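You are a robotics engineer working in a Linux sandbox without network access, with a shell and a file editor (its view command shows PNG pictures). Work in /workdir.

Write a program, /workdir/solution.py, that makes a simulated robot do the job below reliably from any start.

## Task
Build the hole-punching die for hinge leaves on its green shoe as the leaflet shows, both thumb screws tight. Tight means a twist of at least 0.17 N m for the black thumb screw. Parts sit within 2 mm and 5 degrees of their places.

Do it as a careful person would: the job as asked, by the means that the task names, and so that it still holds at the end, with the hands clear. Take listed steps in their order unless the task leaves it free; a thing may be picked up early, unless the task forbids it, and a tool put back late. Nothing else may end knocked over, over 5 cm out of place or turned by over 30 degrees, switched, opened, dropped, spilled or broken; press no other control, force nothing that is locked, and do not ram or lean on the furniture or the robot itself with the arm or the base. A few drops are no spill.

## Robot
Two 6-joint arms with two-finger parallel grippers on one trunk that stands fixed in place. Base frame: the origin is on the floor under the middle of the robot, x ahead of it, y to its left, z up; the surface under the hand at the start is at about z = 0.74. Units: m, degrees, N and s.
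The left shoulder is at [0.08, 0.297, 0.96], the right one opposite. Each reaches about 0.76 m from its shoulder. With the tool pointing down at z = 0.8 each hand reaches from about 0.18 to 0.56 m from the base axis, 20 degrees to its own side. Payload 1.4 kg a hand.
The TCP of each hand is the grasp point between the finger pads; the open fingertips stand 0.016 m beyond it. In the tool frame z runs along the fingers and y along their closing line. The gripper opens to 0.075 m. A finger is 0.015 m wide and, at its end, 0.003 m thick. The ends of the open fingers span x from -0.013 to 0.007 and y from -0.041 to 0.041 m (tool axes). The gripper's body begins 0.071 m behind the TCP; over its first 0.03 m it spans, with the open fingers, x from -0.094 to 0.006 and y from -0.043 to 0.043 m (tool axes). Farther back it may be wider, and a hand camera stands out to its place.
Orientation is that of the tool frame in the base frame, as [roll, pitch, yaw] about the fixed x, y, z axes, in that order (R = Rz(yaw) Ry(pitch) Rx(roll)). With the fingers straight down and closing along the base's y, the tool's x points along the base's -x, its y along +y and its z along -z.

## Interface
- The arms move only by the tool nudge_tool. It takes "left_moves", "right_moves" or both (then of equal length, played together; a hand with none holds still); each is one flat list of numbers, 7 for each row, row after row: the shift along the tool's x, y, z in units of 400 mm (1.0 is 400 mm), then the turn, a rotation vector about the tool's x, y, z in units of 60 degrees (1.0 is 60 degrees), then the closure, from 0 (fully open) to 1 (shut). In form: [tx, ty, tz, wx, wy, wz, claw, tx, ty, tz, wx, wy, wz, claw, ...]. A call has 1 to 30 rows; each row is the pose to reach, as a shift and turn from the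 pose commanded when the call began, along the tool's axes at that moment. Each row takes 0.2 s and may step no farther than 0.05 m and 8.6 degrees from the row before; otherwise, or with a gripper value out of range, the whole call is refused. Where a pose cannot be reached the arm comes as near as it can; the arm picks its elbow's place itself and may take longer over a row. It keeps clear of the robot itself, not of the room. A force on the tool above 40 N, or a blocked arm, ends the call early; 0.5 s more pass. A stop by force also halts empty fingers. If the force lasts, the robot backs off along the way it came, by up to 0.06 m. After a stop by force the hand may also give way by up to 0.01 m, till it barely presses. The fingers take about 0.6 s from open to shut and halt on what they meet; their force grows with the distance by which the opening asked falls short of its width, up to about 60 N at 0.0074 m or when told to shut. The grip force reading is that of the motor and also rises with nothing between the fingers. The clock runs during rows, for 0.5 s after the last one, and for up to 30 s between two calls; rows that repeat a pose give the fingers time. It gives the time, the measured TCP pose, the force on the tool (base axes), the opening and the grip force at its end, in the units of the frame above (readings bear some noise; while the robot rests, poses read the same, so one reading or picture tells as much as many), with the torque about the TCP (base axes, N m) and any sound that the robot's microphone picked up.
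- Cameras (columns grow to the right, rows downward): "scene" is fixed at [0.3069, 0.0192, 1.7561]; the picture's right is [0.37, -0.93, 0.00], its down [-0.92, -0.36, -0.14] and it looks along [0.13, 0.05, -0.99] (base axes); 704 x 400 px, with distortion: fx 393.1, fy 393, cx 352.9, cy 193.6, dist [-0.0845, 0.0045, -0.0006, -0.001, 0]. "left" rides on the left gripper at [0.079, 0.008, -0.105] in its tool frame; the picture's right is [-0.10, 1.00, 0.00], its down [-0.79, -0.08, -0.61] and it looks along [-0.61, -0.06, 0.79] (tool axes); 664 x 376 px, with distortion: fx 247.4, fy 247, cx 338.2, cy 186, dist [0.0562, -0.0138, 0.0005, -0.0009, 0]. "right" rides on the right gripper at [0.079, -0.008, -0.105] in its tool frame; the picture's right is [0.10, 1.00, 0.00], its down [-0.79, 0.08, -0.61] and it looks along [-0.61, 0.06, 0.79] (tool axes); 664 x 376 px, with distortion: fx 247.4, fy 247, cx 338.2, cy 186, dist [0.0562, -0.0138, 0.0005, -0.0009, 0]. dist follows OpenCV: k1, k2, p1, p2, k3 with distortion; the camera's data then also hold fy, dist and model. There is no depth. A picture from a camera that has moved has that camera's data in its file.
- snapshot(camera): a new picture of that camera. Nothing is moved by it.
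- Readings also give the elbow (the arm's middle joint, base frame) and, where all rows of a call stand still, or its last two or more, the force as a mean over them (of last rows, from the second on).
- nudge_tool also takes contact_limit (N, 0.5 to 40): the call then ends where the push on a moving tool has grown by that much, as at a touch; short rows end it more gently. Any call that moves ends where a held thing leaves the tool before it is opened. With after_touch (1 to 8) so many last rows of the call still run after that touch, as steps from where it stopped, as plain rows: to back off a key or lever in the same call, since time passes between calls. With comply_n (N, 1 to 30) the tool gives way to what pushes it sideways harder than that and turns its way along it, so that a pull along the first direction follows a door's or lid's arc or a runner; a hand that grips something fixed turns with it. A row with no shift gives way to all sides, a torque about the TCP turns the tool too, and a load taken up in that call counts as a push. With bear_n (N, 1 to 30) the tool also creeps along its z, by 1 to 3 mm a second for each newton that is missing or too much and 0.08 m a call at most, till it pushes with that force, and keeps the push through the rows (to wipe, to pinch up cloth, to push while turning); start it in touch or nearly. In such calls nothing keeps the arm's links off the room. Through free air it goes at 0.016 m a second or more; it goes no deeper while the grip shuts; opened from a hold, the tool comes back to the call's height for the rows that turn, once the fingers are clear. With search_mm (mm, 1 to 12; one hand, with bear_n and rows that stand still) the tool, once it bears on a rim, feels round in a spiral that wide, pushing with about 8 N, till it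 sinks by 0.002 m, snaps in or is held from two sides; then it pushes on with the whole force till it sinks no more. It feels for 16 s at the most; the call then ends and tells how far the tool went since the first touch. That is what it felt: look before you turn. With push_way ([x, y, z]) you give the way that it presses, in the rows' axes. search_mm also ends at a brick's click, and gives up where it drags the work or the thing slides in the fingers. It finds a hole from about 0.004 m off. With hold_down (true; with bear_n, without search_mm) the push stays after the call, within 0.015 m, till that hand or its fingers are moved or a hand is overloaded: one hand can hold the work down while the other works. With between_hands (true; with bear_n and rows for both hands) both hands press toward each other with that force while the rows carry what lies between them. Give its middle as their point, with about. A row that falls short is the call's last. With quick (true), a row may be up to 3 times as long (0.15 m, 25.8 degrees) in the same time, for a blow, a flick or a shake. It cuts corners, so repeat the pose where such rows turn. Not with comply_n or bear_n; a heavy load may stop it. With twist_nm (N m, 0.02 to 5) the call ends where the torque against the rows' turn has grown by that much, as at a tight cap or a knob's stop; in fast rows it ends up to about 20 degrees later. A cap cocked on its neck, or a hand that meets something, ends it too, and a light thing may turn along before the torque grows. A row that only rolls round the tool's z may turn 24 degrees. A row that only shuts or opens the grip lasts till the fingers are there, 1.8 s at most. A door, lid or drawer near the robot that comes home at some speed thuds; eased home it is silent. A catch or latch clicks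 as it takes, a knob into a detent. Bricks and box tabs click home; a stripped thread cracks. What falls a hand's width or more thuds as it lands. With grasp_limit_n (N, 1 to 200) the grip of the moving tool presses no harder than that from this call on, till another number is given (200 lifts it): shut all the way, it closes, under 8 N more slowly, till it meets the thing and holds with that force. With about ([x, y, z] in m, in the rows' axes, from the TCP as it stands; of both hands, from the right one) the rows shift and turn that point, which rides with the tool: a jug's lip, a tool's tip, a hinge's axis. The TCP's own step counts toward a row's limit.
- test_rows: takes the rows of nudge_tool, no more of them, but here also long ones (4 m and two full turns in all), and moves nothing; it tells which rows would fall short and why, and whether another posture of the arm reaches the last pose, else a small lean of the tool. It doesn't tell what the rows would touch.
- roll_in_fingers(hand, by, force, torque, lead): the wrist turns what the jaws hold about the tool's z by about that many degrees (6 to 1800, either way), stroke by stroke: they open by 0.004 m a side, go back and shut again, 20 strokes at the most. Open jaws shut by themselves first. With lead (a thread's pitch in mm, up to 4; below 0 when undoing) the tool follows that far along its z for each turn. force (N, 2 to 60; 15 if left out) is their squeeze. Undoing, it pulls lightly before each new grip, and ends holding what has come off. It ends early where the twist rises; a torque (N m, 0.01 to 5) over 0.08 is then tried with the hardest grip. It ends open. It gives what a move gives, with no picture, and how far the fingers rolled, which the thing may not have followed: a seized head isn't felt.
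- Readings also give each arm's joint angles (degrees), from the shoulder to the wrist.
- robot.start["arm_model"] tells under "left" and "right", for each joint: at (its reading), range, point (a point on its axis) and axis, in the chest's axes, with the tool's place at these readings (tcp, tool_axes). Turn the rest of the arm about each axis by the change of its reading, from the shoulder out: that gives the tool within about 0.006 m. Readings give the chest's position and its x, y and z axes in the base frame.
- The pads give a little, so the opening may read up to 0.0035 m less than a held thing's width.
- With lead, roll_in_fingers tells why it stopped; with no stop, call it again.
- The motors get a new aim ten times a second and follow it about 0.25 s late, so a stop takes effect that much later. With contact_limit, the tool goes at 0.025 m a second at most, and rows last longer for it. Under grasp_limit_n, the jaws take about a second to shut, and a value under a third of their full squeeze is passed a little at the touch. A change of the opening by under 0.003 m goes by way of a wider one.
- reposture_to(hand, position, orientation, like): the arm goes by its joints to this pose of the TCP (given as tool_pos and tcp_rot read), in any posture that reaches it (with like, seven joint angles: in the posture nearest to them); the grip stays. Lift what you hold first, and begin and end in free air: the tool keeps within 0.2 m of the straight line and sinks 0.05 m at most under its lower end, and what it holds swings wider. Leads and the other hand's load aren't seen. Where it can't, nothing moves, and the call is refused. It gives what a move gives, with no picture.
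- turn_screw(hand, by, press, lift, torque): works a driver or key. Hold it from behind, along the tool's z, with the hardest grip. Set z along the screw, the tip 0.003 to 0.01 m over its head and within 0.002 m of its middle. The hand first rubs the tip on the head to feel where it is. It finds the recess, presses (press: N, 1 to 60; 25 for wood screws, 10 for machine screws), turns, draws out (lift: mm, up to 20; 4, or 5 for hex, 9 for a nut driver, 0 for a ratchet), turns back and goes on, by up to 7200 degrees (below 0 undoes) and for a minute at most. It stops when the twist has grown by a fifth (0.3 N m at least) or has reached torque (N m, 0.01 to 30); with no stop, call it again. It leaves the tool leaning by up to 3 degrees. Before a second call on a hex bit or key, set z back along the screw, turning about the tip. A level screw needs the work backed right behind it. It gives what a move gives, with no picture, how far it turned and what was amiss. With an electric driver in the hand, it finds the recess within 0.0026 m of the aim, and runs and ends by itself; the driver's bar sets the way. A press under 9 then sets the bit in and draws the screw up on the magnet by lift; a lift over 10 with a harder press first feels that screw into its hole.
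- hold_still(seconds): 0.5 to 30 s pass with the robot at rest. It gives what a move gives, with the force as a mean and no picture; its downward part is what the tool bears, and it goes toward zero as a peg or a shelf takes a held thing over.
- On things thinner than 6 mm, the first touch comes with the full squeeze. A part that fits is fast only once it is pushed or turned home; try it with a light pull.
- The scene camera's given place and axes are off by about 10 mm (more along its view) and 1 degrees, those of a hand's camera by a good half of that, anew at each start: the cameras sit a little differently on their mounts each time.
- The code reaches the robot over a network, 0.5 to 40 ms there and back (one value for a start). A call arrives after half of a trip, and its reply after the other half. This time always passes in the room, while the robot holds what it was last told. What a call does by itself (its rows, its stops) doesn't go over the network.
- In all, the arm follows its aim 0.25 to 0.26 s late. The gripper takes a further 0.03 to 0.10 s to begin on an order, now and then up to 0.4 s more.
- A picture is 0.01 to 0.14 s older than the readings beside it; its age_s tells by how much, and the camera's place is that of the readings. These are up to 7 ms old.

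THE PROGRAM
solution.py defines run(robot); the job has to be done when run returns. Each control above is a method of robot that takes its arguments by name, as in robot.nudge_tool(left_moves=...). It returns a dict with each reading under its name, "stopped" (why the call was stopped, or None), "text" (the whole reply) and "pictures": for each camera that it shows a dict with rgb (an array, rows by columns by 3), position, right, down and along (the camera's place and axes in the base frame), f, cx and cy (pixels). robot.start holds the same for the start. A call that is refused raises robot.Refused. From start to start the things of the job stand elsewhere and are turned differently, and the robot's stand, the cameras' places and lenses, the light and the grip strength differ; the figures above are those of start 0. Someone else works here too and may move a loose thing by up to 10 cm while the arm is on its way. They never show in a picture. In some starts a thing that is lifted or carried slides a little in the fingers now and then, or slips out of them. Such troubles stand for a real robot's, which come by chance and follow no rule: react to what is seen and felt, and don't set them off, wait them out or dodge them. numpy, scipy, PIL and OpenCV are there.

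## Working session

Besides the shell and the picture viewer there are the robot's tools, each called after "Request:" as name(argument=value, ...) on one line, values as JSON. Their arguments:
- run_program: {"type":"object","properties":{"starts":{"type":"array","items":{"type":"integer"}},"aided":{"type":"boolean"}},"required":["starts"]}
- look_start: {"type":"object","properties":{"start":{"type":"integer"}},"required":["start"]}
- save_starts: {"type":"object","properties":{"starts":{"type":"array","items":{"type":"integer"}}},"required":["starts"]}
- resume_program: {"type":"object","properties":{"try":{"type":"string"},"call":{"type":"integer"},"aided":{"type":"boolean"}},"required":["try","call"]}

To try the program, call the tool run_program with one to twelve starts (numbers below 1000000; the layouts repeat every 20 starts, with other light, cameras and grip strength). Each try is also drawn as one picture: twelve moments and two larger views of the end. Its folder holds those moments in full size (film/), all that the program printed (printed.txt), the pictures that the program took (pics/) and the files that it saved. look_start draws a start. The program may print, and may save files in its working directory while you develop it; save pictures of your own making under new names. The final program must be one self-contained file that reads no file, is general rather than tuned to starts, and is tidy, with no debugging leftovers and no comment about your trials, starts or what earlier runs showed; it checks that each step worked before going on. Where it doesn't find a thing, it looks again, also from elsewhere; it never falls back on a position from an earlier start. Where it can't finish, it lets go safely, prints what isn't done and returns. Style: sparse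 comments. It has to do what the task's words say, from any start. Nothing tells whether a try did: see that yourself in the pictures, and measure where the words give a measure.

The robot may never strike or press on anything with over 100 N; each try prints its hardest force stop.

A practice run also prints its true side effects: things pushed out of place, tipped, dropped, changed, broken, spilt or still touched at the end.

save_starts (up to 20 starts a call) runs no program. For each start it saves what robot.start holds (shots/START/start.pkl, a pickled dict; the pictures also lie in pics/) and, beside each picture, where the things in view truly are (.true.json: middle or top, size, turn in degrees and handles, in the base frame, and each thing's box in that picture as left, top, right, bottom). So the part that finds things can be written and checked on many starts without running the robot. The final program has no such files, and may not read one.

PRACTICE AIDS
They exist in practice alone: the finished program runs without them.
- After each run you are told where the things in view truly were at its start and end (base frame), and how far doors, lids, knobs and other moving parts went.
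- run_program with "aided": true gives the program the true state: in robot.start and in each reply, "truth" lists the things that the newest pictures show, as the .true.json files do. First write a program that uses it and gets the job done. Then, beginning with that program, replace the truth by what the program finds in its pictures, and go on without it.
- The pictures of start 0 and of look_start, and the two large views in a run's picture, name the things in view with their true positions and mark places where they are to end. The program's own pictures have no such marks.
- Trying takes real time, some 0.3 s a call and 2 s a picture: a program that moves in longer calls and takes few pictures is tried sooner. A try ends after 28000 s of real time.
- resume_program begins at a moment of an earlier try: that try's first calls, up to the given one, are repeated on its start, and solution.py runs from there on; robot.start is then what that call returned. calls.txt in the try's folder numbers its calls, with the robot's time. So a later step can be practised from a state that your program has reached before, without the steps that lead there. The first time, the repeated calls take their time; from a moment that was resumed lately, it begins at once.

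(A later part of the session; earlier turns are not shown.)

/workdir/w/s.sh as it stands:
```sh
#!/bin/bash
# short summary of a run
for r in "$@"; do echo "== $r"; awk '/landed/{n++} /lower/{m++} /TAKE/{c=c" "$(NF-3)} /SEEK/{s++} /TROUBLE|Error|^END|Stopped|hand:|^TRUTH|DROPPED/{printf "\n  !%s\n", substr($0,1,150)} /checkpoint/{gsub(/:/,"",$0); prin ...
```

Request:
run_program(starts=[61,64,67,73,77,78,79,62,65,68,69,70], aided=true)

```text
start 61: the program ran to its end; ended at 1926 s after 999 calls; force stops 0; side effects: none; picture: runs/030_start61/film.png
truly, at the start (base frame, m): guide pillar middle [0.535, 0.43, 0.794], turned -90.0 degrees; dowel middle [0.535, 0.32, 0.766], turned -90.0 degrees; red die spring middle [0.412, -0.059, 0.763], turned -103.0 degrees; guide pillar middle [0.535, 0.37, 0.794], turned -90.0 degrees; dowel middle [0.535, 0.275, 0.766], turned -90.0 degrees; red die spring middle [0.61, 0.448, 0.763], turned 81.0 degrees; black die plate middle [0.413, -0.189, 0.763], turned -90.0 degrees; gold die bush middle [0.45, 0.246, 0.749], turned -152.0 degrees; hole punch middle [0.329, 0.395, 0.76], turned -32.0 degrees; gold die bush middle [0.621, 0.061, 0.749], turned 54.0 degrees; hole punch middle [0.551, 0.04, 0.765], turned -52.0 degrees; gold die bush middle [0.313, -0.121, 0.749], turned 12.0 degrees; hole punch middle [0.544, 0.231, 0.745], turned -106.0 degrees; silver punch plate middle [0.506, -0.193, 0.763], turned -82.0 degrees; blue top plate middle [0.346, -0.005, 0.747], turned -80.0 degrees; black thumb screw middle [0.387, 0.159, 0.759], turned 117.0 degrees
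truly, at the end (base frame, m): guide pillar middle [0.504, 0.003, 0.791], turned -139.0 degrees; dowel middle [0.505, 0.029, 0.763], turned -124.0 degrees; red die spring middle [0.506, 0.147, 0.785], turned -77.0 degrees; guide pillar middle [0.505, 0.147, 0.791], turned -125.0 degrees; dowel middle [0.505, 0.121, 0.763], turned -101.0 degrees; red die spring middle [0.504, 0.003, 0.785], turned 37.0 degrees; black die plate middle [0.505, 0.076, 0.767], turned -90.0 degrees; gold die bush middle [0.505, 0.05, 0.771], turned -138.0 degrees; gold die bush middle [0.505, 0.101, 0.771], turned 38.0 degrees; gold die bush middle [0.505, 0.076, 0.771], turned 46.0 degrees; silver punch plate middle [0.505, 0.075, 0.813], turned -91.0 degrees; blue top plate middle [0.505, 0.075, 0.825], turned -91.0 degrees; black thumb screw middle [0.506, 0.121, 0.832], turned 76.0 degrees; black thumb screw middle [0.504, 0.029, 0.832], turned 153.0 degrees

start 64: the program ran to its end; ended at 972 s after 518 calls; force stops 0; side effects: die carrier is still touched; picture: runs/030_start64/film.png
truly, at the start (base frame, m): guide pillar middle [0.585, 0.28, 0.794], turned -90.0 degrees; dowel middle [0.585, 0.17, 0.766], turned -90.0 degrees; red die spring middle [0.372, 0.045, 0.763], turned -43.0 degrees; guide pillar middle [0.585, 0.22, 0.794], turned -90.0 degrees; dowel middle [0.585, 0.125, 0.766], turned -90.0 degrees; red die spring middle [0.33, -0.185, 0.763], turned -7.0 degrees; black die plate middle [0.47, -0.345, 0.763], turned -90.0 degrees; gold die bush middle [0.435, -0.037, 0.749], turned -37.0 degrees; hole punch middle [0.652, 0.049, 0.76], turned 71.0 degrees; gold die bush middle [0.706, -0.126, 0.749], turned -147.0 degrees; hole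 punch middle [0.413, 0.227, 0.76], turned 99.0 degrees; gold die bush middle [0.646, -0.152, 0.749], turned 46.0 degrees; hole punch middle [0.491, -0.093, 0.76], turned 46.0 degrees; silver punch plate middle [0.537, -0.349, 0.763], turned -90.0 degrees; blue top plate middle [0.429, -0.153, 0.747], turned 97.0 degrees; black thumb screw middle [0.41, 0.304, 0.759], turned 178.0 degrees
truly, at the end (base frame, m): guide pillar middle [0.558, -0.143, 0.796], turned 168.0 degrees; dowel middle [0.555, -0.121, 0.763], turned -124.0 degrees; red die spring middle [0.557, -0.144, 0.786], turned -69.0 degrees; guide pillar middle [0.555, -0.003, 0.791], turned -111.0 degrees; red die spring middle [0.556, -0.003, 0.785], turned 5.0 degrees; black die plate middle [0.554, -0.075, 0.767], turned -90.0 degrees; gold die bush middle [0.554, -0.076, 0.771], turned -52.0 degrees; hole punch middle [0.652, 0.049, 0.76], turned 71.0 degrees; gold die bush middle [0.555, -0.101, 0.771], turned -136.0 degrees; hole punch middle [0.413, 0.227, 0.76], turned 99.0 degrees; gold die bush middle [0.554, -0.05, 0.771], turned 94.0 degrees; hole punch middle [0.491, -0.093, 0.76], turned 46.0 degrees; silver punch plate middle [0.556, -0.233, 0.831], turned -98.0 degrees; blue top plate middle [0.429, -0.153, 0.747], turned 97.0 degrees; black thumb screw middle [0.41, 0.304, 0.759], turned 178.0 degrees; black thumb screw middle [0.46, 0.05, 0.759], turned 157.0 degrees

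start 67: the program ran to its end; ended at 1496 s after 776 calls; force stops 0; side effects: none; picture: runs/030_start67/film.png
truly, at the start (base frame, m): guide pillar middle [0.485, 0.38, 0.794], turned -90.0 degrees; dowel middle [0.485, 0.27, 0.766], turned -90.0 degrees; red die spring middle [0.331, -0.075, 0.763], turned 151.0 degrees; guide pillar middle [0.485, 0.32, 0.794], turned -90.0 degrees; dowel middle [0.485, 0.225, 0.766], turned -90.0 degrees; red die spring middle [0.558, 0.074, 0.763], turned -164.0 degrees; black die plate middle [0.37, -0.245, 0.763], turned -90.0 degrees; gold die bush middle [0.269, -0.27, 0.749], turned -157.0 degrees; hole punch middle [0.256, 0.305, 0.76], turned -60.0 degrees; gold die bush middle [0.279, 0.129, 0.749], turned 82.0 degrees; hole punch middle [0.323, 0.141, 0.76], turned 178.0 degrees; gold die bush middle [0.393, 0.083, 0.749], turned -36.0 degrees; hole punch middle [0.319, -0.023, 0.76], turned 173.0 degrees; silver punch plate middle [0.442, -0.243, 0.763], turned -100.0 degrees; blue top plate middle [0.579, -0.141, 0.752], turned -81.0 degrees; black thumb screw middle [0.502, 0.108, 0.764], turned -140.0 degrees
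truly, at the end (base frame, m): guide pillar middle [0.455, -0.046, 0.791], turned -146.0 degrees; dowel middle [0.455, -0.021, 0.763], turned -136.0 degrees; red die spring middle [0.455, 0.098, 0.785], turned 161.0 degrees; guide pillar middle [0.455, 0.098, 0.791], turned -125.0 degrees; dowel middle [0.455, 0.071, 0.763], turned -123.0 degrees; red die spring middle [0.455, -0.046, 0.785], turned 112.0 degrees; black die plate middle [0.454, 0.025, 0.767], turned -90.0 degrees; gold die bush middle [0.454, -0.001, 0.771], turned -128.0 degrees; gold die bush middle [0.455, 0.025, 0.771], turned 77.0 degrees; gold die bush middle [0.454, 0.051, 0.771], turned -122.0 degrees; silver punch plate middle [0.455, 0.027, 0.813], turned -90.0 degrees; blue top plate middle [0.454, 0.027, 0.825], turned 90.0 degrees; black thumb screw middle [0.539, 0.161, 0.759], turned 110.0 degrees; black thumb screw middle [0.455, 0.073, 0.837], turned 21.0 degrees

start 73: the program ran to its end; ended at 1631 s after 872 calls; force stops 0; side effects: none; picture: runs/030_start73/film.png
truly, at the start (base frame, m): guide pillar middle [0.435, 0.38, 0.794], turned -90.0 degrees; dowel middle [0.435, 0.27, 0.766], turned -90.0 degrees; red die spring middle [0.299, 0.13, 0.763], turned -79.0 degrees; guide pillar middle [0.435, 0.32, 0.794], turned -90.0 degrees; dowel middle [0.435, 0.225, 0.766], turned -90.0 degrees; red die spring middle [0.513, 0.145, 0.763], turned -136.0 degrees; black die plate middle [0.316, -0.246, 0.763], turned -89.0 degrees; gold die bush middle [0.61, 0.2, 0.749], turned -109.0 degrees; hole punch middle [0.465, 0.297, 0.76], turned 100.0 degrees; gold die bush middle [0.465, -0.124, 0.749], turned -48.0 degrees; hole punch middle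 [0.226, 0.144, 0.76], turned 29.0 degrees; gold die bush middle [0.235, -0.21, 0.749], turned -113.0 degrees; hole punch middle [0.348, 0.177, 0.76], turned 112.0 degrees; silver punch plate middle [0.451, -0.252, 0.763], turned -87.0 degrees; blue top plate middle [0.284, -0.064, 0.75], turned 42.0 degrees; black thumb screw middle [0.258, 0.184, 0.759], turned -103.0 degrees
truly, at the end (base frame, m): guide pillar middle [0.405, 0.097, 0.791], turned -126.0 degrees; red die spring middle [0.406, 0.097, 0.785], turned -71.0 degrees; guide pillar middle [0.404, -0.046, 0.791], turned -143.0 degrees; red die spring middle [0.404, -0.047, 0.785], turned -164.0 degrees; black die plate middle [0.405, 0.025, 0.767], turned -91.0 degrees; gold die bush middle [0.405, -0.001, 0.771], turned -156.0 degrees; gold die bush middle [0.405, 0.024, 0.771], turned -22.0 degrees; gold die bush middle [0.405, 0.05, 0.771], turned -33.0 degrees; silver punch plate middle [0.404, 0.026, 0.813], turned -91.0 degrees; blue top plate middle [0.404, 0.026, 0.825], turned 89.0 degrees; black thumb screw middle [0.405, 0.072, 0.832], turned -134.0 degrees; black thumb screw middle [0.404, -0.02, 0.832], turned -109.0 degrees

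start 77: the program ran to its end; ended at 1792 s after 993 calls; force stops 0; side effects: none; picture: runs/030_start77/film.png
truly, at the start (base frame, m): guide pillar middle [0.535, 0.43, 0.794], turned -90.0 degrees; dowel middle [0.535, 0.32, 0.766], turned -90.0 degrees; red die spring middle [0.363, 0.091, 0.763], turned -158.0 degrees; guide pillar middle [0.535, 0.37, 0.794], turned -90.0 degrees; dowel middle [0.535, 0.275, 0.766], turned -90.0 degrees; red die spring middle [0.364, 0.272, 0.763], turned -26.0 degrees; black die plate middle [0.44, -0.169, 0.763], turned -91.0 degrees; gold die bush middle [0.351, 0.035, 0.749], turned -174.0 degrees; hole punch middle [0.634, 0.251, 0.76], turned 140.0 degrees; gold die bush middle [0.428, 0.008, 0.749], turned 1.0 degrees; hole punch middle [0.738, 0.294, 0.76], turned 108.0 degrees; gold die bush middle [0.335, -0.16, 0.749], turned -176.0 degrees; hole punch middle [0.632, 0.363, 0.76], turned 151.0 degrees; silver punch plate middle [0.514, -0.186, 0.763], turned -90.0 degrees; blue top plate middle [0.628, -0.183, 0.753], turned 87.0 degrees; black thumb screw middle [0.37, 0.178, 0.759], turned 10.0 degrees
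truly, at the end (base frame, m): guide pillar middle [0.505, 0.003, 0.791], turned -147.0 degrees; dowel middle [0.505, 0.121, 0.763], turned -124.0 degrees; red die spring middle [0.504, 0.003, 0.785], turned -164.0 degrees; guide pillar middle [0.505, 0.147, 0.791], turned -124.0 degrees; dowel middle [0.505, 0.029, 0.763], turned -124.0 degrees; red die spring middle [0.506, 0.147, 0.785], turned -47.0 degrees; black die plate middle [0.504, 0.075, 0.767], turned -90.0 degrees; gold die bush middle [0.504, 0.075, 0.771], turned -161.0 degrees; gold die bush middle [0.504, 0.101, 0.771], turned -27.0 degrees; gold die bush middle [0.504, 0.049, 0.771], turned -165.0 degrees; silver punch plate middle [0.505, 0.076, 0.813], turned -91.0 degrees; blue top plate middle [0.505, 0.076, 0.825], turned 89.0 degrees; black thumb screw middle [0.506, 0.122, 0.832], turned -12.0 degrees; black thumb screw middle [0.504, 0.03, 0.832], turned -73.0 degrees

start 78: the program ran to its end; ended at 1880 s after 994 calls; force stops 0; side effects: none; picture: runs/030_start78/film.png
truly, at the start (base frame, m): guide pillar middle [0.435, 0.33, 0.794], turned -90.0 degrees; dowel middle [0.435, 0.22, 0.766], turned -90.0 degrees; red die spring middle [0.298, 0.011, 0.763], turned 164.0 degrees; guide pillar middle [0.435, 0.27, 0.794], turned -90.0 degrees; dowel middle [0.435, 0.175, 0.766], turned -90.0 degrees; red die spring middle [0.546, -0.011, 0.763], turned -128.0 degrees; black die plate middle [0.314, -0.296, 0.763], turned -89.0 degrees; gold die bush middle [0.509, 0.06, 0.749], turned -19.0 degrees; hole punch middle [0.433, 0.124, 0.745], turned -180.0 degrees; gold die bush middle [0.522, 0.135, 0.749], turned -98.0 degrees; hole punch middle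 [0.395, 0.377, 0.76], turned 43.0 degrees; gold die bush middle [0.307, 0.109, 0.749], turned 101.0 degrees; hole punch middle [0.349, 0.126, 0.76], turned -106.0 degrees; silver punch plate middle [0.384, -0.289, 0.763], turned -92.0 degrees; blue top plate middle [0.553, -0.35, 0.753], turned -132.0 degrees; black thumb screw middle [0.261, 0.097, 0.759], turned -145.0 degrees
truly, at the end (base frame, m): guide pillar middle [0.405, -0.097, 0.791], turned -146.0 degrees; dowel middle [0.405, -0.071, 0.763], turned -139.0 degrees; red die spring middle [0.406, 0.047, 0.785], turned 160.0 degrees; guide pillar middle [0.406, 0.047, 0.791], turned -125.0 degrees; dowel middle [0.405, 0.021, 0.763], turned -108.0 degrees; red die spring middle [0.405, -0.097, 0.785], turned -116.0 degrees; black die plate middle [0.405, -0.025, 0.767], turned -90.0 degrees; gold die bush middle [0.404, -0.051, 0.771], turned -61.0 degrees; gold die bush middle [0.404, 0.001, 0.771], turned 156.0 degrees; gold die bush middle [0.405, -0.025, 0.771], turned 47.0 degrees; silver punch plate middle [0.405, -0.024, 0.813], turned -91.0 degrees; blue top plate middle [0.405, -0.025, 0.825], turned -91.0 degrees; black thumb screw middle [0.405, -0.07, 0.832], turned 165.0 degrees; black thumb screw middle [0.406, 0.021, 0.832], turned -1.0 degrees

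start 79: the program ran to its end; ended at 2097 s after 1087 calls; force stops 0; side effects: none; picture: runs/030_start79/film.png
truly, at the start (base frame, m): guide pillar middle [0.485, 0.43, 0.794], turned -90.0 degrees; dowel middle [0.485, 0.32, 0.766], turned -90.0 degrees; red die spring middle [0.344, 0.365, 0.763], turned 84.0 degrees; guide pillar middle [0.485, 0.37, 0.794], turned -90.0 degrees; dowel middle [0.485, 0.275, 0.766], turned -90.0 degrees; red die spring middle [0.556, 0.148, 0.763], turned 4.0 degrees; black die plate middle [0.378, -0.2, 0.763], turned -85.0 degrees; gold die bush middle [0.539, 0.201, 0.749], turned 148.0 degrees; hole punch middle [0.415, 0.245, 0.76], turned 25.0 degrees; hole punch middle [0.584, 0.311, 0.76], turned -59.0 degrees; gold die bush middle [0.519, -0.044, 0.749], turned 91.0 degrees; hole punch middle [0.29, 0.103, 0.76], turned 79.0 degrees; silver punch plate middle [0.45, -0.191, 0.763], turned -89.0 degrees; blue top plate middle [0.566, -0.184, 0.766], turned 87.0 degrees; black thumb screw middle [0.283, 0.244, 0.759], turned -170.0 degrees; black thumb screw middle [0.293, 0.19, 0.759], turned 94.0 degrees
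truly, at the end (base frame, m): guide pillar middle [0.455, 0.147, 0.791], turned -124.0 degrees; dowel middle [0.455, 0.029, 0.763], turned -132.0 degrees; red die spring middle [0.456, 0.148, 0.785], turned 45.0 degrees; guide pillar middle [0.455, 0.003, 0.791], turned -136.0 degrees; red die spring middle [0.455, 0.003, 0.785], turned -20.0 degrees; black die plate middle [0.454, 0.075, 0.767], turned -90.0 degrees; gold die bush middle [0.455, 0.075, 0.771], turned 78.0 degrees; gold die bush middle [0.454, 0.049, 0.771], turned -129.0 degrees; silver punch plate middle [0.455, 0.075, 0.813], turned -90.0 degrees; blue top plate middle [0.455, 0.075, 0.825], turned -90.0 degrees; black thumb screw middle [0.455, 0.121, 0.832], turned 160.0 degrees; black thumb screw middle [0.455, 0.029, 0.832], turned 71.0 degrees

start 62: the program ran to its end; ended at 1799 s after 984 calls; force stops 0; side effects: none; picture: runs/030_start62/film.png
truly, at the start (base frame, m): guide pillar middle [0.535, 0.33, 0.794], turned -90.0 degrees; dowel middle [0.535, 0.22, 0.766], turned -90.0 degrees; red die spring middle [0.33, -0.011, 0.763], turned -46.0 degrees; guide pillar middle [0.535, 0.27, 0.794], turned -90.0 degrees; dowel middle [0.535, 0.175, 0.766], turned -90.0 degrees; red die spring middle [0.403, -0.031, 0.763], turned -69.0 degrees; black die plate middle [0.419, -0.283, 0.763], turned -91.0 degrees; gold die bush middle [0.365, -0.104, 0.749], turned 28.0 degrees; hole punch middle [0.3, 0.191, 0.76], turned 68.0 degrees; gold die bush middle [0.398, -0.07, 0.749], turned 90.0 degrees; hole punch middle [0.379, 0.102, 0.76], turned 179.0 degrees; gold die bush middle [0.322, -0.076, 0.749], turned -135.0 degrees; hole punch middle [0.463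, 0.123, 0.76], turned -142.0 degrees; silver punch plate middle [0.486, -0.303, 0.763], turned -91.0 degrees; blue top plate middle [0.59, -0.125, 0.752], turned 65.0 degrees; black thumb screw middle [0.345, 0.235, 0.759], turned 117.0 degrees
truly, at the end (base frame, m): guide pillar middle [0.505, 0.047, 0.791], turned -125.0 degrees; dowel middle [0.505, 0.021, 0.763], turned -124.0 degrees; red die spring middle [0.505, 0.047, 0.785], turned -21.0 degrees; guide pillar middle [0.504, -0.097, 0.791], turned -125.0 degrees; dowel middle [0.505, -0.071, 0.763], turned -124.0 degrees; red die spring middle [0.504, -0.097, 0.785], turned -82.0 degrees; black die plate middle [0.504, -0.026, 0.767], turned -90.0 degrees; gold die bush middle [0.504, -0.026, 0.771], turned 32.0 degrees; gold die bush middle [0.504, 0.001, 0.771], turned 77.0 degrees; gold die bush middle [0.504, -0.052, 0.771], turned -94.0 degrees; silver punch plate middle [0.504, -0.024, 0.813], turned 89.0 degrees; blue top plate middle [0.504, -0.024, 0.825], turned 89.0 degrees; black thumb screw middle [0.505, 0.022, 0.832], turned 70.0 degrees; black thumb screw middle [0.504, -0.07, 0.832], turned -96.0 degrees

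start 65: the program ran to its end; ended at 1581 s after 842 calls; force stops 0; side effects: none; picture: runs/030_start65/film.png
truly, at the start (base frame, m): guide pillar middle [0.435, 0.28, 0.794], turned -90.0 degrees; dowel middle [0.435, 0.17, 0.766], turned -90.0 degrees; red die spring middle [0.499, 0.148, 0.763], turned 155.0 degrees; guide pillar middle [0.435, 0.22, 0.794], turned -90.0 degrees; dowel middle [0.435, 0.125, 0.766], turned -90.0 degrees; red die spring middle [0.209, 0.048, 0.763], turned 14.0 degrees; black die plate middle [0.354, -0.352, 0.763], turned -81.0 degrees; gold die bush middle [0.241, -0.124, 0.749], turned 70.0 degrees; hole punch middle [0.496, 0.208, 0.76], turned 21.0 degrees; gold die bush middle [0.244, -0.034, 0.749], turned -177.0 degrees; hole punch middle [0.297, 0.157, 0.76], turned 59.0 degrees; gold die bush middle [0.453, 0.093, 0.749], turned -48.0 degrees; hole punch middle [0.21, 0.105, 0.76], turned 62.0 degrees; silver punch plate middle [0.448, -0.337, 0.763], turned -87.0 degrees; blue top plate middle [0.292, -0.155, 0.747], turned -81.0 degrees; black thumb screw middle [0.624, 0.248, 0.759], turned 84.0 degrees
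truly, at the end (base frame, m): guide pillar middle [0.405, -0.147, 0.791], turned -132.0 degrees; dowel middle [0.405, -0.121, 0.763], turned -132.0 degrees; red die spring middle [0.406, -0.002, 0.785], turned 113.0 degrees; guide pillar middle [0.406, -0.003, 0.791], turned -124.0 degrees; dowel middle [0.405, -0.029, 0.763], turned -103.0 degrees; red die spring middle [0.405, -0.147, 0.785], turned 44.0 degrees; black die plate middle [0.404, -0.075, 0.767], turned 90.0 degrees; gold die bush middle [0.404, -0.049, 0.771], turned 110.0 degrees; gold die bush middle [0.405, -0.075, 0.771], turned 160.0 degrees; gold die bush middle [0.404, -0.101, 0.771], turned -35.0 degrees; silver punch plate middle [0.406, -0.075, 0.813], turned 89.0 degrees; blue top plate middle [0.405, -0.075, 0.825], turned -91.0 degrees; black thumb screw middle [0.405, -0.121, 0.832], turned 4.0 degrees; black thumb screw middle [0.406, -0.029, 0.832], turned -76.0 degrees

start 68: the program ran to its end; ended at 1638 s after 889 calls; force stops 0; side effects: none; picture: runs/030_start68/film.png
truly, at the start (base frame, m): guide pillar middle [0.535, 0.28, 0.794], turned -90.0 degrees; dowel middle [0.535, 0.17, 0.766], turned -90.0 degrees; red die spring middle [0.318, 0.278, 0.763], turned 143.0 degrees; guide pillar middle [0.535, 0.22, 0.794], turned -90.0 degrees; dowel middle [0.535, 0.125, 0.766], turned -90.0 degrees; red die spring middle [0.598, -0.044, 0.763], turned -108.0 degrees; black die plate middle [0.421, -0.334, 0.763], turned -93.0 degrees; gold die bush middle [0.416, -0.167, 0.749], turned 76.0 degrees; hole punch middle [0.393, 0.009, 0.76], turned -176.0 degrees; gold die bush middle [0.367, -0.092, 0.749], turned 62.0 degrees; hole punch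 middle [0.425, -0.062, 0.76], turned 52.0 degrees; gold die bush middle [0.59, -0.179, 0.749], turned 137.0 degrees; hole punch middle [0.636, 0.078, 0.76], turned 154.0 degrees; silver punch plate middle [0.491, -0.353, 0.763], turned -89.0 degrees; blue top plate middle [0.574, -0.32, 0.765], turned 74.0 degrees; black thumb screw middle [0.3, 0.135, 0.759], turned 7.0 degrees
truly, at the end (base frame, m): guide pillar middle [0.505, -0.147, 0.791], turned -147.0 degrees; dowel middle [0.505, -0.121, 0.763], turned -130.0 degrees; red die spring middle [0.506, -0.002, 0.785], turned 107.0 degrees; guide pillar middle [0.505, -0.003, 0.791], turned -113.0 degrees; dowel middle [0.505, -0.029, 0.763], turned -118.0 degrees; red die spring middle [0.504, -0.146, 0.785], turned -108.0 degrees; black die plate middle [0.504, -0.076, 0.767], turned 90.0 degrees; gold die bush middle [0.504, -0.05, 0.771], turned 146.0 degrees; gold die bush middle [0.505, -0.076, 0.771], turned 52.0 degrees; gold die bush middle [0.504, -0.102, 0.771], turned -177.0 degrees; silver punch plate middle [0.505, -0.075, 0.813], turned 89.0 degrees; blue top plate middle [0.505, -0.074, 0.825], turned 90.0 degrees; black thumb screw middle [0.506, -0.029, 0.832], turned -19.0 degrees; black thumb screw middle [0.505, -0.121, 0.832], turned 99.0 degrees

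start 69: the program ran to its end; ended at 681 s after 361 calls; force stops 0; side effects: die carrier is still touched; picture: runs/030_start69/film.png
truly, at the start (base frame, m): guide pillar middle [0.535, 0.38, 0.794], turned -90.0 degrees; dowel middle [0.535, 0.27, 0.766], turned -90.0 degrees; red die spring middle [0.584, 0.168, 0.763], turned 42.0 degrees; guide pillar middle [0.535, 0.32, 0.794], turned -90.0 degrees; dowel middle [0.535, 0.225, 0.766], turned -90.0 degrees; red die spring middle [0.317, 0.0, 0.763], turned 137.0 degrees; black die plate middle [0.436, -0.241, 0.763], turned -92.0 degrees; gold die bush middle [0.445, -0.134, 0.749], turned 30.0 degrees; hole punch middle [0.369, 0.304, 0.76], turned 125.0 degrees; gold die bush middle [0.38, 0.112, 0.749], turned 116.0 degrees; hole punch middle [0.672, 0.09, 0.76], turned -102.0 degrees; gold die bush middle [0.403, 0.034, 0.749], turned -111.0 degrees; hole punch middle [0.362, -0.003, 0.76], turned -153.0 degrees; silver punch plate middle [0.512, -0.238, 0.763], turned -87.0 degrees; blue top plate middle [0.337, -0.218, 0.752], turned -106.0 degrees; black thumb screw middle [0.603, 0.039, 0.759], turned 70.0 degrees
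truly, at the end (base frame, m): guide pillar middle [0.507, -0.044, 0.793], turned -146.0 degrees; red die spring middle [0.507, -0.045, 0.786], turned 13.0 degrees; guide pillar middle [0.505, 0.097, 0.791], turned -116.0 degrees; dowel middle [0.505, 0.071, 0.763], turned -101.0 degrees; red die spring middle [0.504, 0.097, 0.785], turned 162.0 degrees; black die plate middle [0.504, 0.025, 0.767], turned -90.0 degrees; gold die bush middle [0.504, 0.024, 0.771], turned 115.0 degrees; hole punch middle [0.672, 0.09, 0.76], turned -102.0 degrees; gold die bush middle [0.504, 0.05, 0.771], turned -146.0 degrees; hole punch middle [0.362, -0.003, 0.76], turned -153.0 degrees; silver punch plate middle [0.503, -0.132, 0.844], turned -100.0 degrees; blue top plate middle [0.337, -0.218, 0.752], turned -106.0 degrees; black thumb screw middle [0.603, 0.039, 0.759], turned 70.0 degrees; black thumb screw middle [0.457, 0.041, 0.764], turned -18.0 degrees; leaflet middle [0.826, 0.021, 0.873], turned -82.0 degrees

start 70: the program ran to its end; ended at 1792 s after 969 calls; force stops 0; side effects: none; picture: runs/030_start70/film.png
truly, at the start (base frame, m): guide pillar middle [0.535, 0.28, 0.794], turned -90.0 degrees; dowel middle [0.535, 0.17, 0.766], turned -90.0 degrees; red die spring middle [0.572, 0.173, 0.763], turned 124.0 degrees; guide pillar middle [0.535, 0.22, 0.794], turned -90.0 degrees; dowel middle [0.535, 0.125, 0.766], turned -90.0 degrees; red die spring middle [0.624, 0.053, 0.763], turned 158.0 degrees; black die plate middle [0.416, -0.345, 0.763], turned -89.0 degrees; gold die bush middle [0.281, -0.212, 0.749], turned -157.0 degrees; hole punch middle [0.367, 0.024, 0.76], turned 139.0 degrees; gold die bush middle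 [0.334, -0.299, 0.749], turned 57.0 degrees; hole punch middle [0.596, 0.113, 0.76], turned -179.0 degrees; gold die bush middle [0.385, -0.096, 0.749], turned -116.0 degrees; hole punch middle [0.672, 0.154, 0.76], turned 144.0 degrees; silver punch plate middle [0.5, -0.34, 0.763], turned -92.0 degrees; blue top plate middle [0.333, -0.199, 0.747], turned -87.0 degrees; black thumb screw middle [0.362, -0.017, 0.759], turned -33.0 degrees
truly, at the end (base frame, m): guide pillar middle [0.504, -0.147, 0.791], turned -124.0 degrees; dowel middle [0.505, -0.121, 0.763], turned -124.0 degrees; red die spring middle [0.505, -0.003, 0.785], turned 99.0 degrees; guide pillar middle [0.505, -0.003, 0.791], turned -124.0 degrees; dowel middle [0.505, -0.029, 0.763], turned -101.0 degrees; red die spring middle [0.505, -0.147, 0.785], turned 86.0 degrees; black die plate middle [0.504, -0.076, 0.767], turned 90.0 degrees; gold die bush middle [0.504, -0.05, 0.771], turned -127.0 degrees; gold die bush middle [0.504, -0.102, 0.771], turned -152.0 degrees; gold die bush middle [0.504, -0.076, 0.771], turned -119.0 degrees; silver punch plate middle [0.505, -0.075, 0.813], turned 89.0 degrees; blue top plate middle [0.504, -0.075, 0.825], turned -91.0 degrees; black thumb screw middle [0.505, -0.121, 0.832], turned -76.0 degrees; black thumb screw middle [0.506, -0.029, 0.832], turned 148.0 degrees
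```

```bash
cd /workdir; w/s.sh $(cd runs; ls -d 030_*) | grep -v TRUTH | cut -c1-330
```

```text
== 030_start61
survey[L0 G0 S4] dowel[L3 G2 0.80] dowel[L2 G1 1.09] dieP[L3 G2 10.91] bush[L2 G1 3.54] bush[L3 G2 4.80] bush[L2 G1 5.50] pillar[L2 G1 0.51] pillar[L3 G1 1.23] spring[L1 G1 1.09] spring[L2 G2 1.84] punchP[L2 G2 6.77] punch[L2 G1 3.86] 
  ! 810 TROUBLE the punch is not where it should be
punch[L2 G1 4.92 5.40 S1] 
  ! 973 TROUBLE the punch is not where it should be
punch[L1 G6 21.75 10.55 S1] topP[L2 G1 2.30] screw[L1 G1 1.88] screw[L2 G3 5.44] screw[L0 G2] screw[L0 G4] ring[L0 G2] 
  !END t=1926 cpu=336 real=3806 mem=225
== 030_start62
survey[L0 G0] dowel[L2 G2 1.09] dowel[L5 G1 2.44] dieP[L2 G1 6.46] bush[L1 G1 2.99] bush[L3 G2 3.69] bush[L1 G1 3.24] pillar[L1 G1 0.76] pillar[L2 G1 2.38] spring[L1 G1 0.83] spring[L1 G1 0.82] 
  ! 676 TROUBLE the punch plate does not go in
punchP[L19 G1 4.50] punch[L2 G1 4.35] punch[L1 G1 4.35] punch[L1 G1 5.15] topP[L7 G1 3.92] screw[L1 G1 2.25] screw[L3 G2 3.54] screw[L0 G2] screw[L0 G2] ring[L0 G4] 
  !END t=1799 cpu=240 real=3694 mem=220
== 030_start64
survey[L0 G0 S5] dowel[L2 G1 3.26] dowel[L2 G1 6.54] dieP[L4 G2 6.65] bush[L1 G1 3.44] bush[L1 G2 4.77] 
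  ! 430 TROUBLE the bush is not where it should be
bush[L1 G2 8.28 7.09 S1] pillar[L2 G1 2.72] 
  ! 592 TROUBLE stopped in row 5 (left hand): the arm was blocked; the commanded pose is now the measured one
  ! 623 TROUBLE stopped in row 5 (left hand): the arm was blocked; the commanded pose is now the measured one
  ! 712 TROUBLE stopped in row 5 (left hand): the arm was blocked; the commanded pose is now the measured one
pillar[L12 G2 6.32 6.90] spring[L1 G2 1.87] spring[L1 G1 0.97] 
  ! 902 TROUBLE a pose is out of reach
  ! 902 TROUBLE there is no free way
  ! 902 TROUBLE there is no free way
  ! 902 TROUBLE there is no free way
  ! 902 TROUBLE there is no free way
  ! 902 TROUBLE there is no free way
  ! 902 TROUBLE there is no free way
  ! 902 TROUBLE there is no free way
  ! 902 TROUBLE there is no free way
  ! 902 TROUBLE there is no free way
  !Stopped: there is no free way. Not done: the punch plate at 0 mm, the punch at 0 mm, the punch at 26 mm, the punch at -26 mm, the top plate at 0 mm, t
  !The right hand: there is no free way.
  !The right hand: there is no free way.
  !The right hand: there is no free way.
  !END t=966 cpu=282 real=2102 mem=222
== 030_start65
survey[L0 G0] dowel[L2 G1 0.96] dowel[L3 G1 2.14] dieP[L1 G1 2.97] bush[L1 G1 2.41] bush[L1 G1 2.46] bush[L7 G1 5.95] pillar[L2 G1 0.53] pillar[L2 G1 2.58] spring[L1 G1 0.60] spring[L1 G1 1.63] punchP[L1 G1 2.15] punch[L1 G1 4.43] punch[L1 G1 4.17] punch[L1 G2 5.22] topP[L1 G1 1.49] screw[L1 G1 2.08] screw[L2 G1 3.46] screw[L0 G
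  !END t=1581 cpu=225 real=3365 mem=221
== 030_start67
survey[L0 G0] dowel[L2 G1 0.81] dowel[L2 G1 1.17] dieP[L2 G1 5.89] bush[L3 G1 2.68] bush[L1 G1 2.66] 
  ! 329 TROUBLE the arm fell short
bush[L2 G2 3.15 3.75] pillar[L1 G1 0.51] pillar[L2 G1 1.45] 
  ! 499 TROUBLE stopped in row 8 (left hand): the held thing left the tool; the commanded pose is now the measured one
  ! 499 TROUBLE the spring is not where it should be
  ! 572 TROUBLE stopped in row 8 (left hand): the held thing left the tool; the commanded pose is now the measured one
  ! 572 TROUBLE the spring is not where it should be
spring[L1 G4 0.90 1.91 1.64 S2] 
  ! 714 TROUBLE stopped in row 8 (left hand): the held thing left the tool; the commanded pose is now the measured one
  ! 714 TROUBLE the spring is not where it should be
spring[L1 G2 1.50 2.60 S1] 
  ! 911 TROUBLE the punch plate does not go in
punchP[L20 G3 4.10] punch[L1 G1 3.83] punch[L1 G1 4.10] punch[L1 G1 3.98] topP[L1 G7 29.50 3.16] screw[L1 G1 1.86] 
  !1233 TROUBLE the screw is not where it should be
  !1287 TROUBLE stopped in row 9 (left hand): the held thing left the tool; the commanded pose is now the measured one
  !1287 TROUBLE the screw is not where it should be
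  !1350 TROUBLE it cannot be reached
  !1372 TROUBLE it cannot be reached
  !1396 TROUBLE it cannot be reached
  !1421 TROUBLE it cannot be reached
  !1445 TROUBLE it cannot be reached
  !1467 TROUBLE it cannot be reached
  !1490 TROUBLE it cannot be reached
  !Stopped: it cannot be reached. Not done: the screw at -46 mm, tightening the screw at 46 mm, centring the plates.
  !END t=1496 cpu=323 real=2808 mem=214
== 030_start68
survey[L0 G0] dowel[L3 G2 1.64] dowel[L7 G2 3.68] dieP[L1 G1 4.73] bush[L1 G1 3.01] bush[L1 G1 3.51] bush[L1 G1 3.86] pillar[L2 G1 1.25] pillar[L2 G1 3.52] spring[L5 G1 1.25] spring[L1 G1 2.32] punchP[L2 G1 3.55] punch[L2 G1 3.85] punch[L1 G1 4.02] punch[L2 G2 6.17] topP[L2 G2 4.28] screw[L2 G2 2.66] screw[L4 G3 4.68] screw[L0 G
  !END t=1638 cpu=232 real=3532 mem=228
== 030_start69
survey[L0 G0] dowel[L1 G1 1.14] dowel[L3 G1 1.56] dieP[L3 G1 10.60] bush[L1 G1 3.14] bush[L2 G1 3.29] bush[L3 G2 3.88] pillar[L2 G1 0.81] pillar[L3 G1 2.10] spring[L1 G1 0.81] spring[L1 G1 2.03] 
  ! 610 TROUBLE a pose is out of reach
  ! 610 TROUBLE there is no free way
  ! 610 TROUBLE there is no free way
  ! 610 TROUBLE there is no free way
  ! 610 TROUBLE there is no free way
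  ! 610 TROUBLE there is no free way
  ! 610 TROUBLE there is no free way
  ! 610 TROUBLE there is no free way
  ! 610 TROUBLE there is no free way
  ! 610 TROUBLE there is no free way
  !Stopped: there is no free way. Not done: the punch plate at 0 mm, the punch at 0 mm, the punch at 26 mm, the punch at -26 mm, the top plate at 0 mm, t
  !The right hand: there is no free way.
  !The right hand: there is no free way.
  !The right hand: there is no free way.
  !END t=673 cpu=223 real=1663 mem=210
== 030_start70
survey[L0 G0 S2] dowel[L5 G1 1.57] dowel[L2 G1 3.59] dieP[L1 G2 5.91] bush[L4 G1 2.91] bush[L10 G1 3.63] bush[L3 G1 4.00] pillar[L3 G1 1.21] pillar[L2 G1 3.67] spring[L2 G3 1.23] spring[L1 G3 3.83 0.81] punchP[L8 G1 4.45] punch[L2 G1 3.99] punch[L2 G2 5.32] punch[L2 G5 6.25] topP[L1 G1 3.66] screw[L1 G1 2.59] screw[L1 G1 2.15] s
  !END t=1792 cpu=253 real=3701 mem=228
== 030_start73
survey[L0 G0] dowel[L3 G1 0.74] dowel[L5 G2 0.93] dieP[L1 G1 3.20] bush[L3 G2 2.74] bush[L1 G1 3.96] 
  ! 328 TROUBLE the bush is not where it should be
bush[L2 G1 4.22 3.77 S1] pillar[L2 G2 0.42] pillar[L2 G1 1.02] spring[L1 G1 0.55] spring[L2 G2 1.05] punchP[L5 G1 2.68] punch[L1 G1 3.52] punch[L1 G1 3.68] punch[L1 G1 3.78] topP[L3 G1 1.63] screw[L1 G1 1.87] screw[L4 G1 2.80] screw[L0 G2] screw[L0 G1] ring[L0 G2] 
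  !END t=1631 cpu=234 real=3413 mem=202
== 030_start77
survey[L0 G0 S2] dowel[L2 G1 0.79] dowel[L2 G1 1.05] dieP[L3 G1 12.55] bush[L2 G1 2.90] bush[L3 G1 2.84] bush[L2 G1 4.41] pillar[L2 G1 0.52] pillar[L2 G1 1.21] spring[L1 G1 0.55] spring[L2 G1 1.25] punchP[L5 G1 7.52] punch[L3 G2 5.01] punch[L1 G2 5.29] punch[L2 G1 8.14] topP[L8 G4 36.10 6.38] screw[L3 G1 1.89] screw[L2 G1 2.42] 
  !END t=1792 cpu=291 real=3818 mem=222
== 030_start78
survey[L0 G0 S1] dowel[L1 G2 0.71] dowel[L3 G1 1.41] dieP[L2 G1 3.18] bush[L2 G1 2.61] bush[L3 G3 2.82] bush[L2 G1 3.31] pillar[L2 G1 0.47] pillar[L4 G1 1.51] spring[L1 G1 0.47] spring[L1 G1 1.87] punchP[L3 G2 2.57] punch[L2 G1 3.70] punch[L2 G1 3.66] punch[L3 G3 23.64 22.25 4.09] 
  ! 982 TROUBLE the top plate is not where it should be
topP[L1 G2 2.94 7.71 S1] screw[L1 G1 1.87] screw[L1 G1 2.36] screw[L0 G1] screw[L0 G1] ring[L0 G3] 
  !END t=1880 cpu=306 real=3726 mem=223
== 030_start79
survey[L0 G0 S16] dowel[L2 G2 0.74] dowel[L2 G2 0.79] dieP[L5 G1 7.78] bush[L2 G3 2.56] bush[L1 G2 4.36] bush[L4 G4 11.94 3.52 S1] pillar[L2 G2 0.42] pillar[L1 G1 0.78] spring[L2 G1 0.46] spring[L1 G1 0.80] punchP[L8 G2 5.21] punch[L1 G1 3.23] punch[L2 G1 3.45] 
  !1141 TROUBLE the punch is not where it should be
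punch[L1 G3 4.82 4.54 S2] topP[L3 G1 2.58] screw[L1 G1 1.79] screw[L2 G1 1.87] screw[L0 G1] screw[L0 G2] ring[L0 G5] 
  !END t=2097 cpu=359 real=3985 mem=257
```

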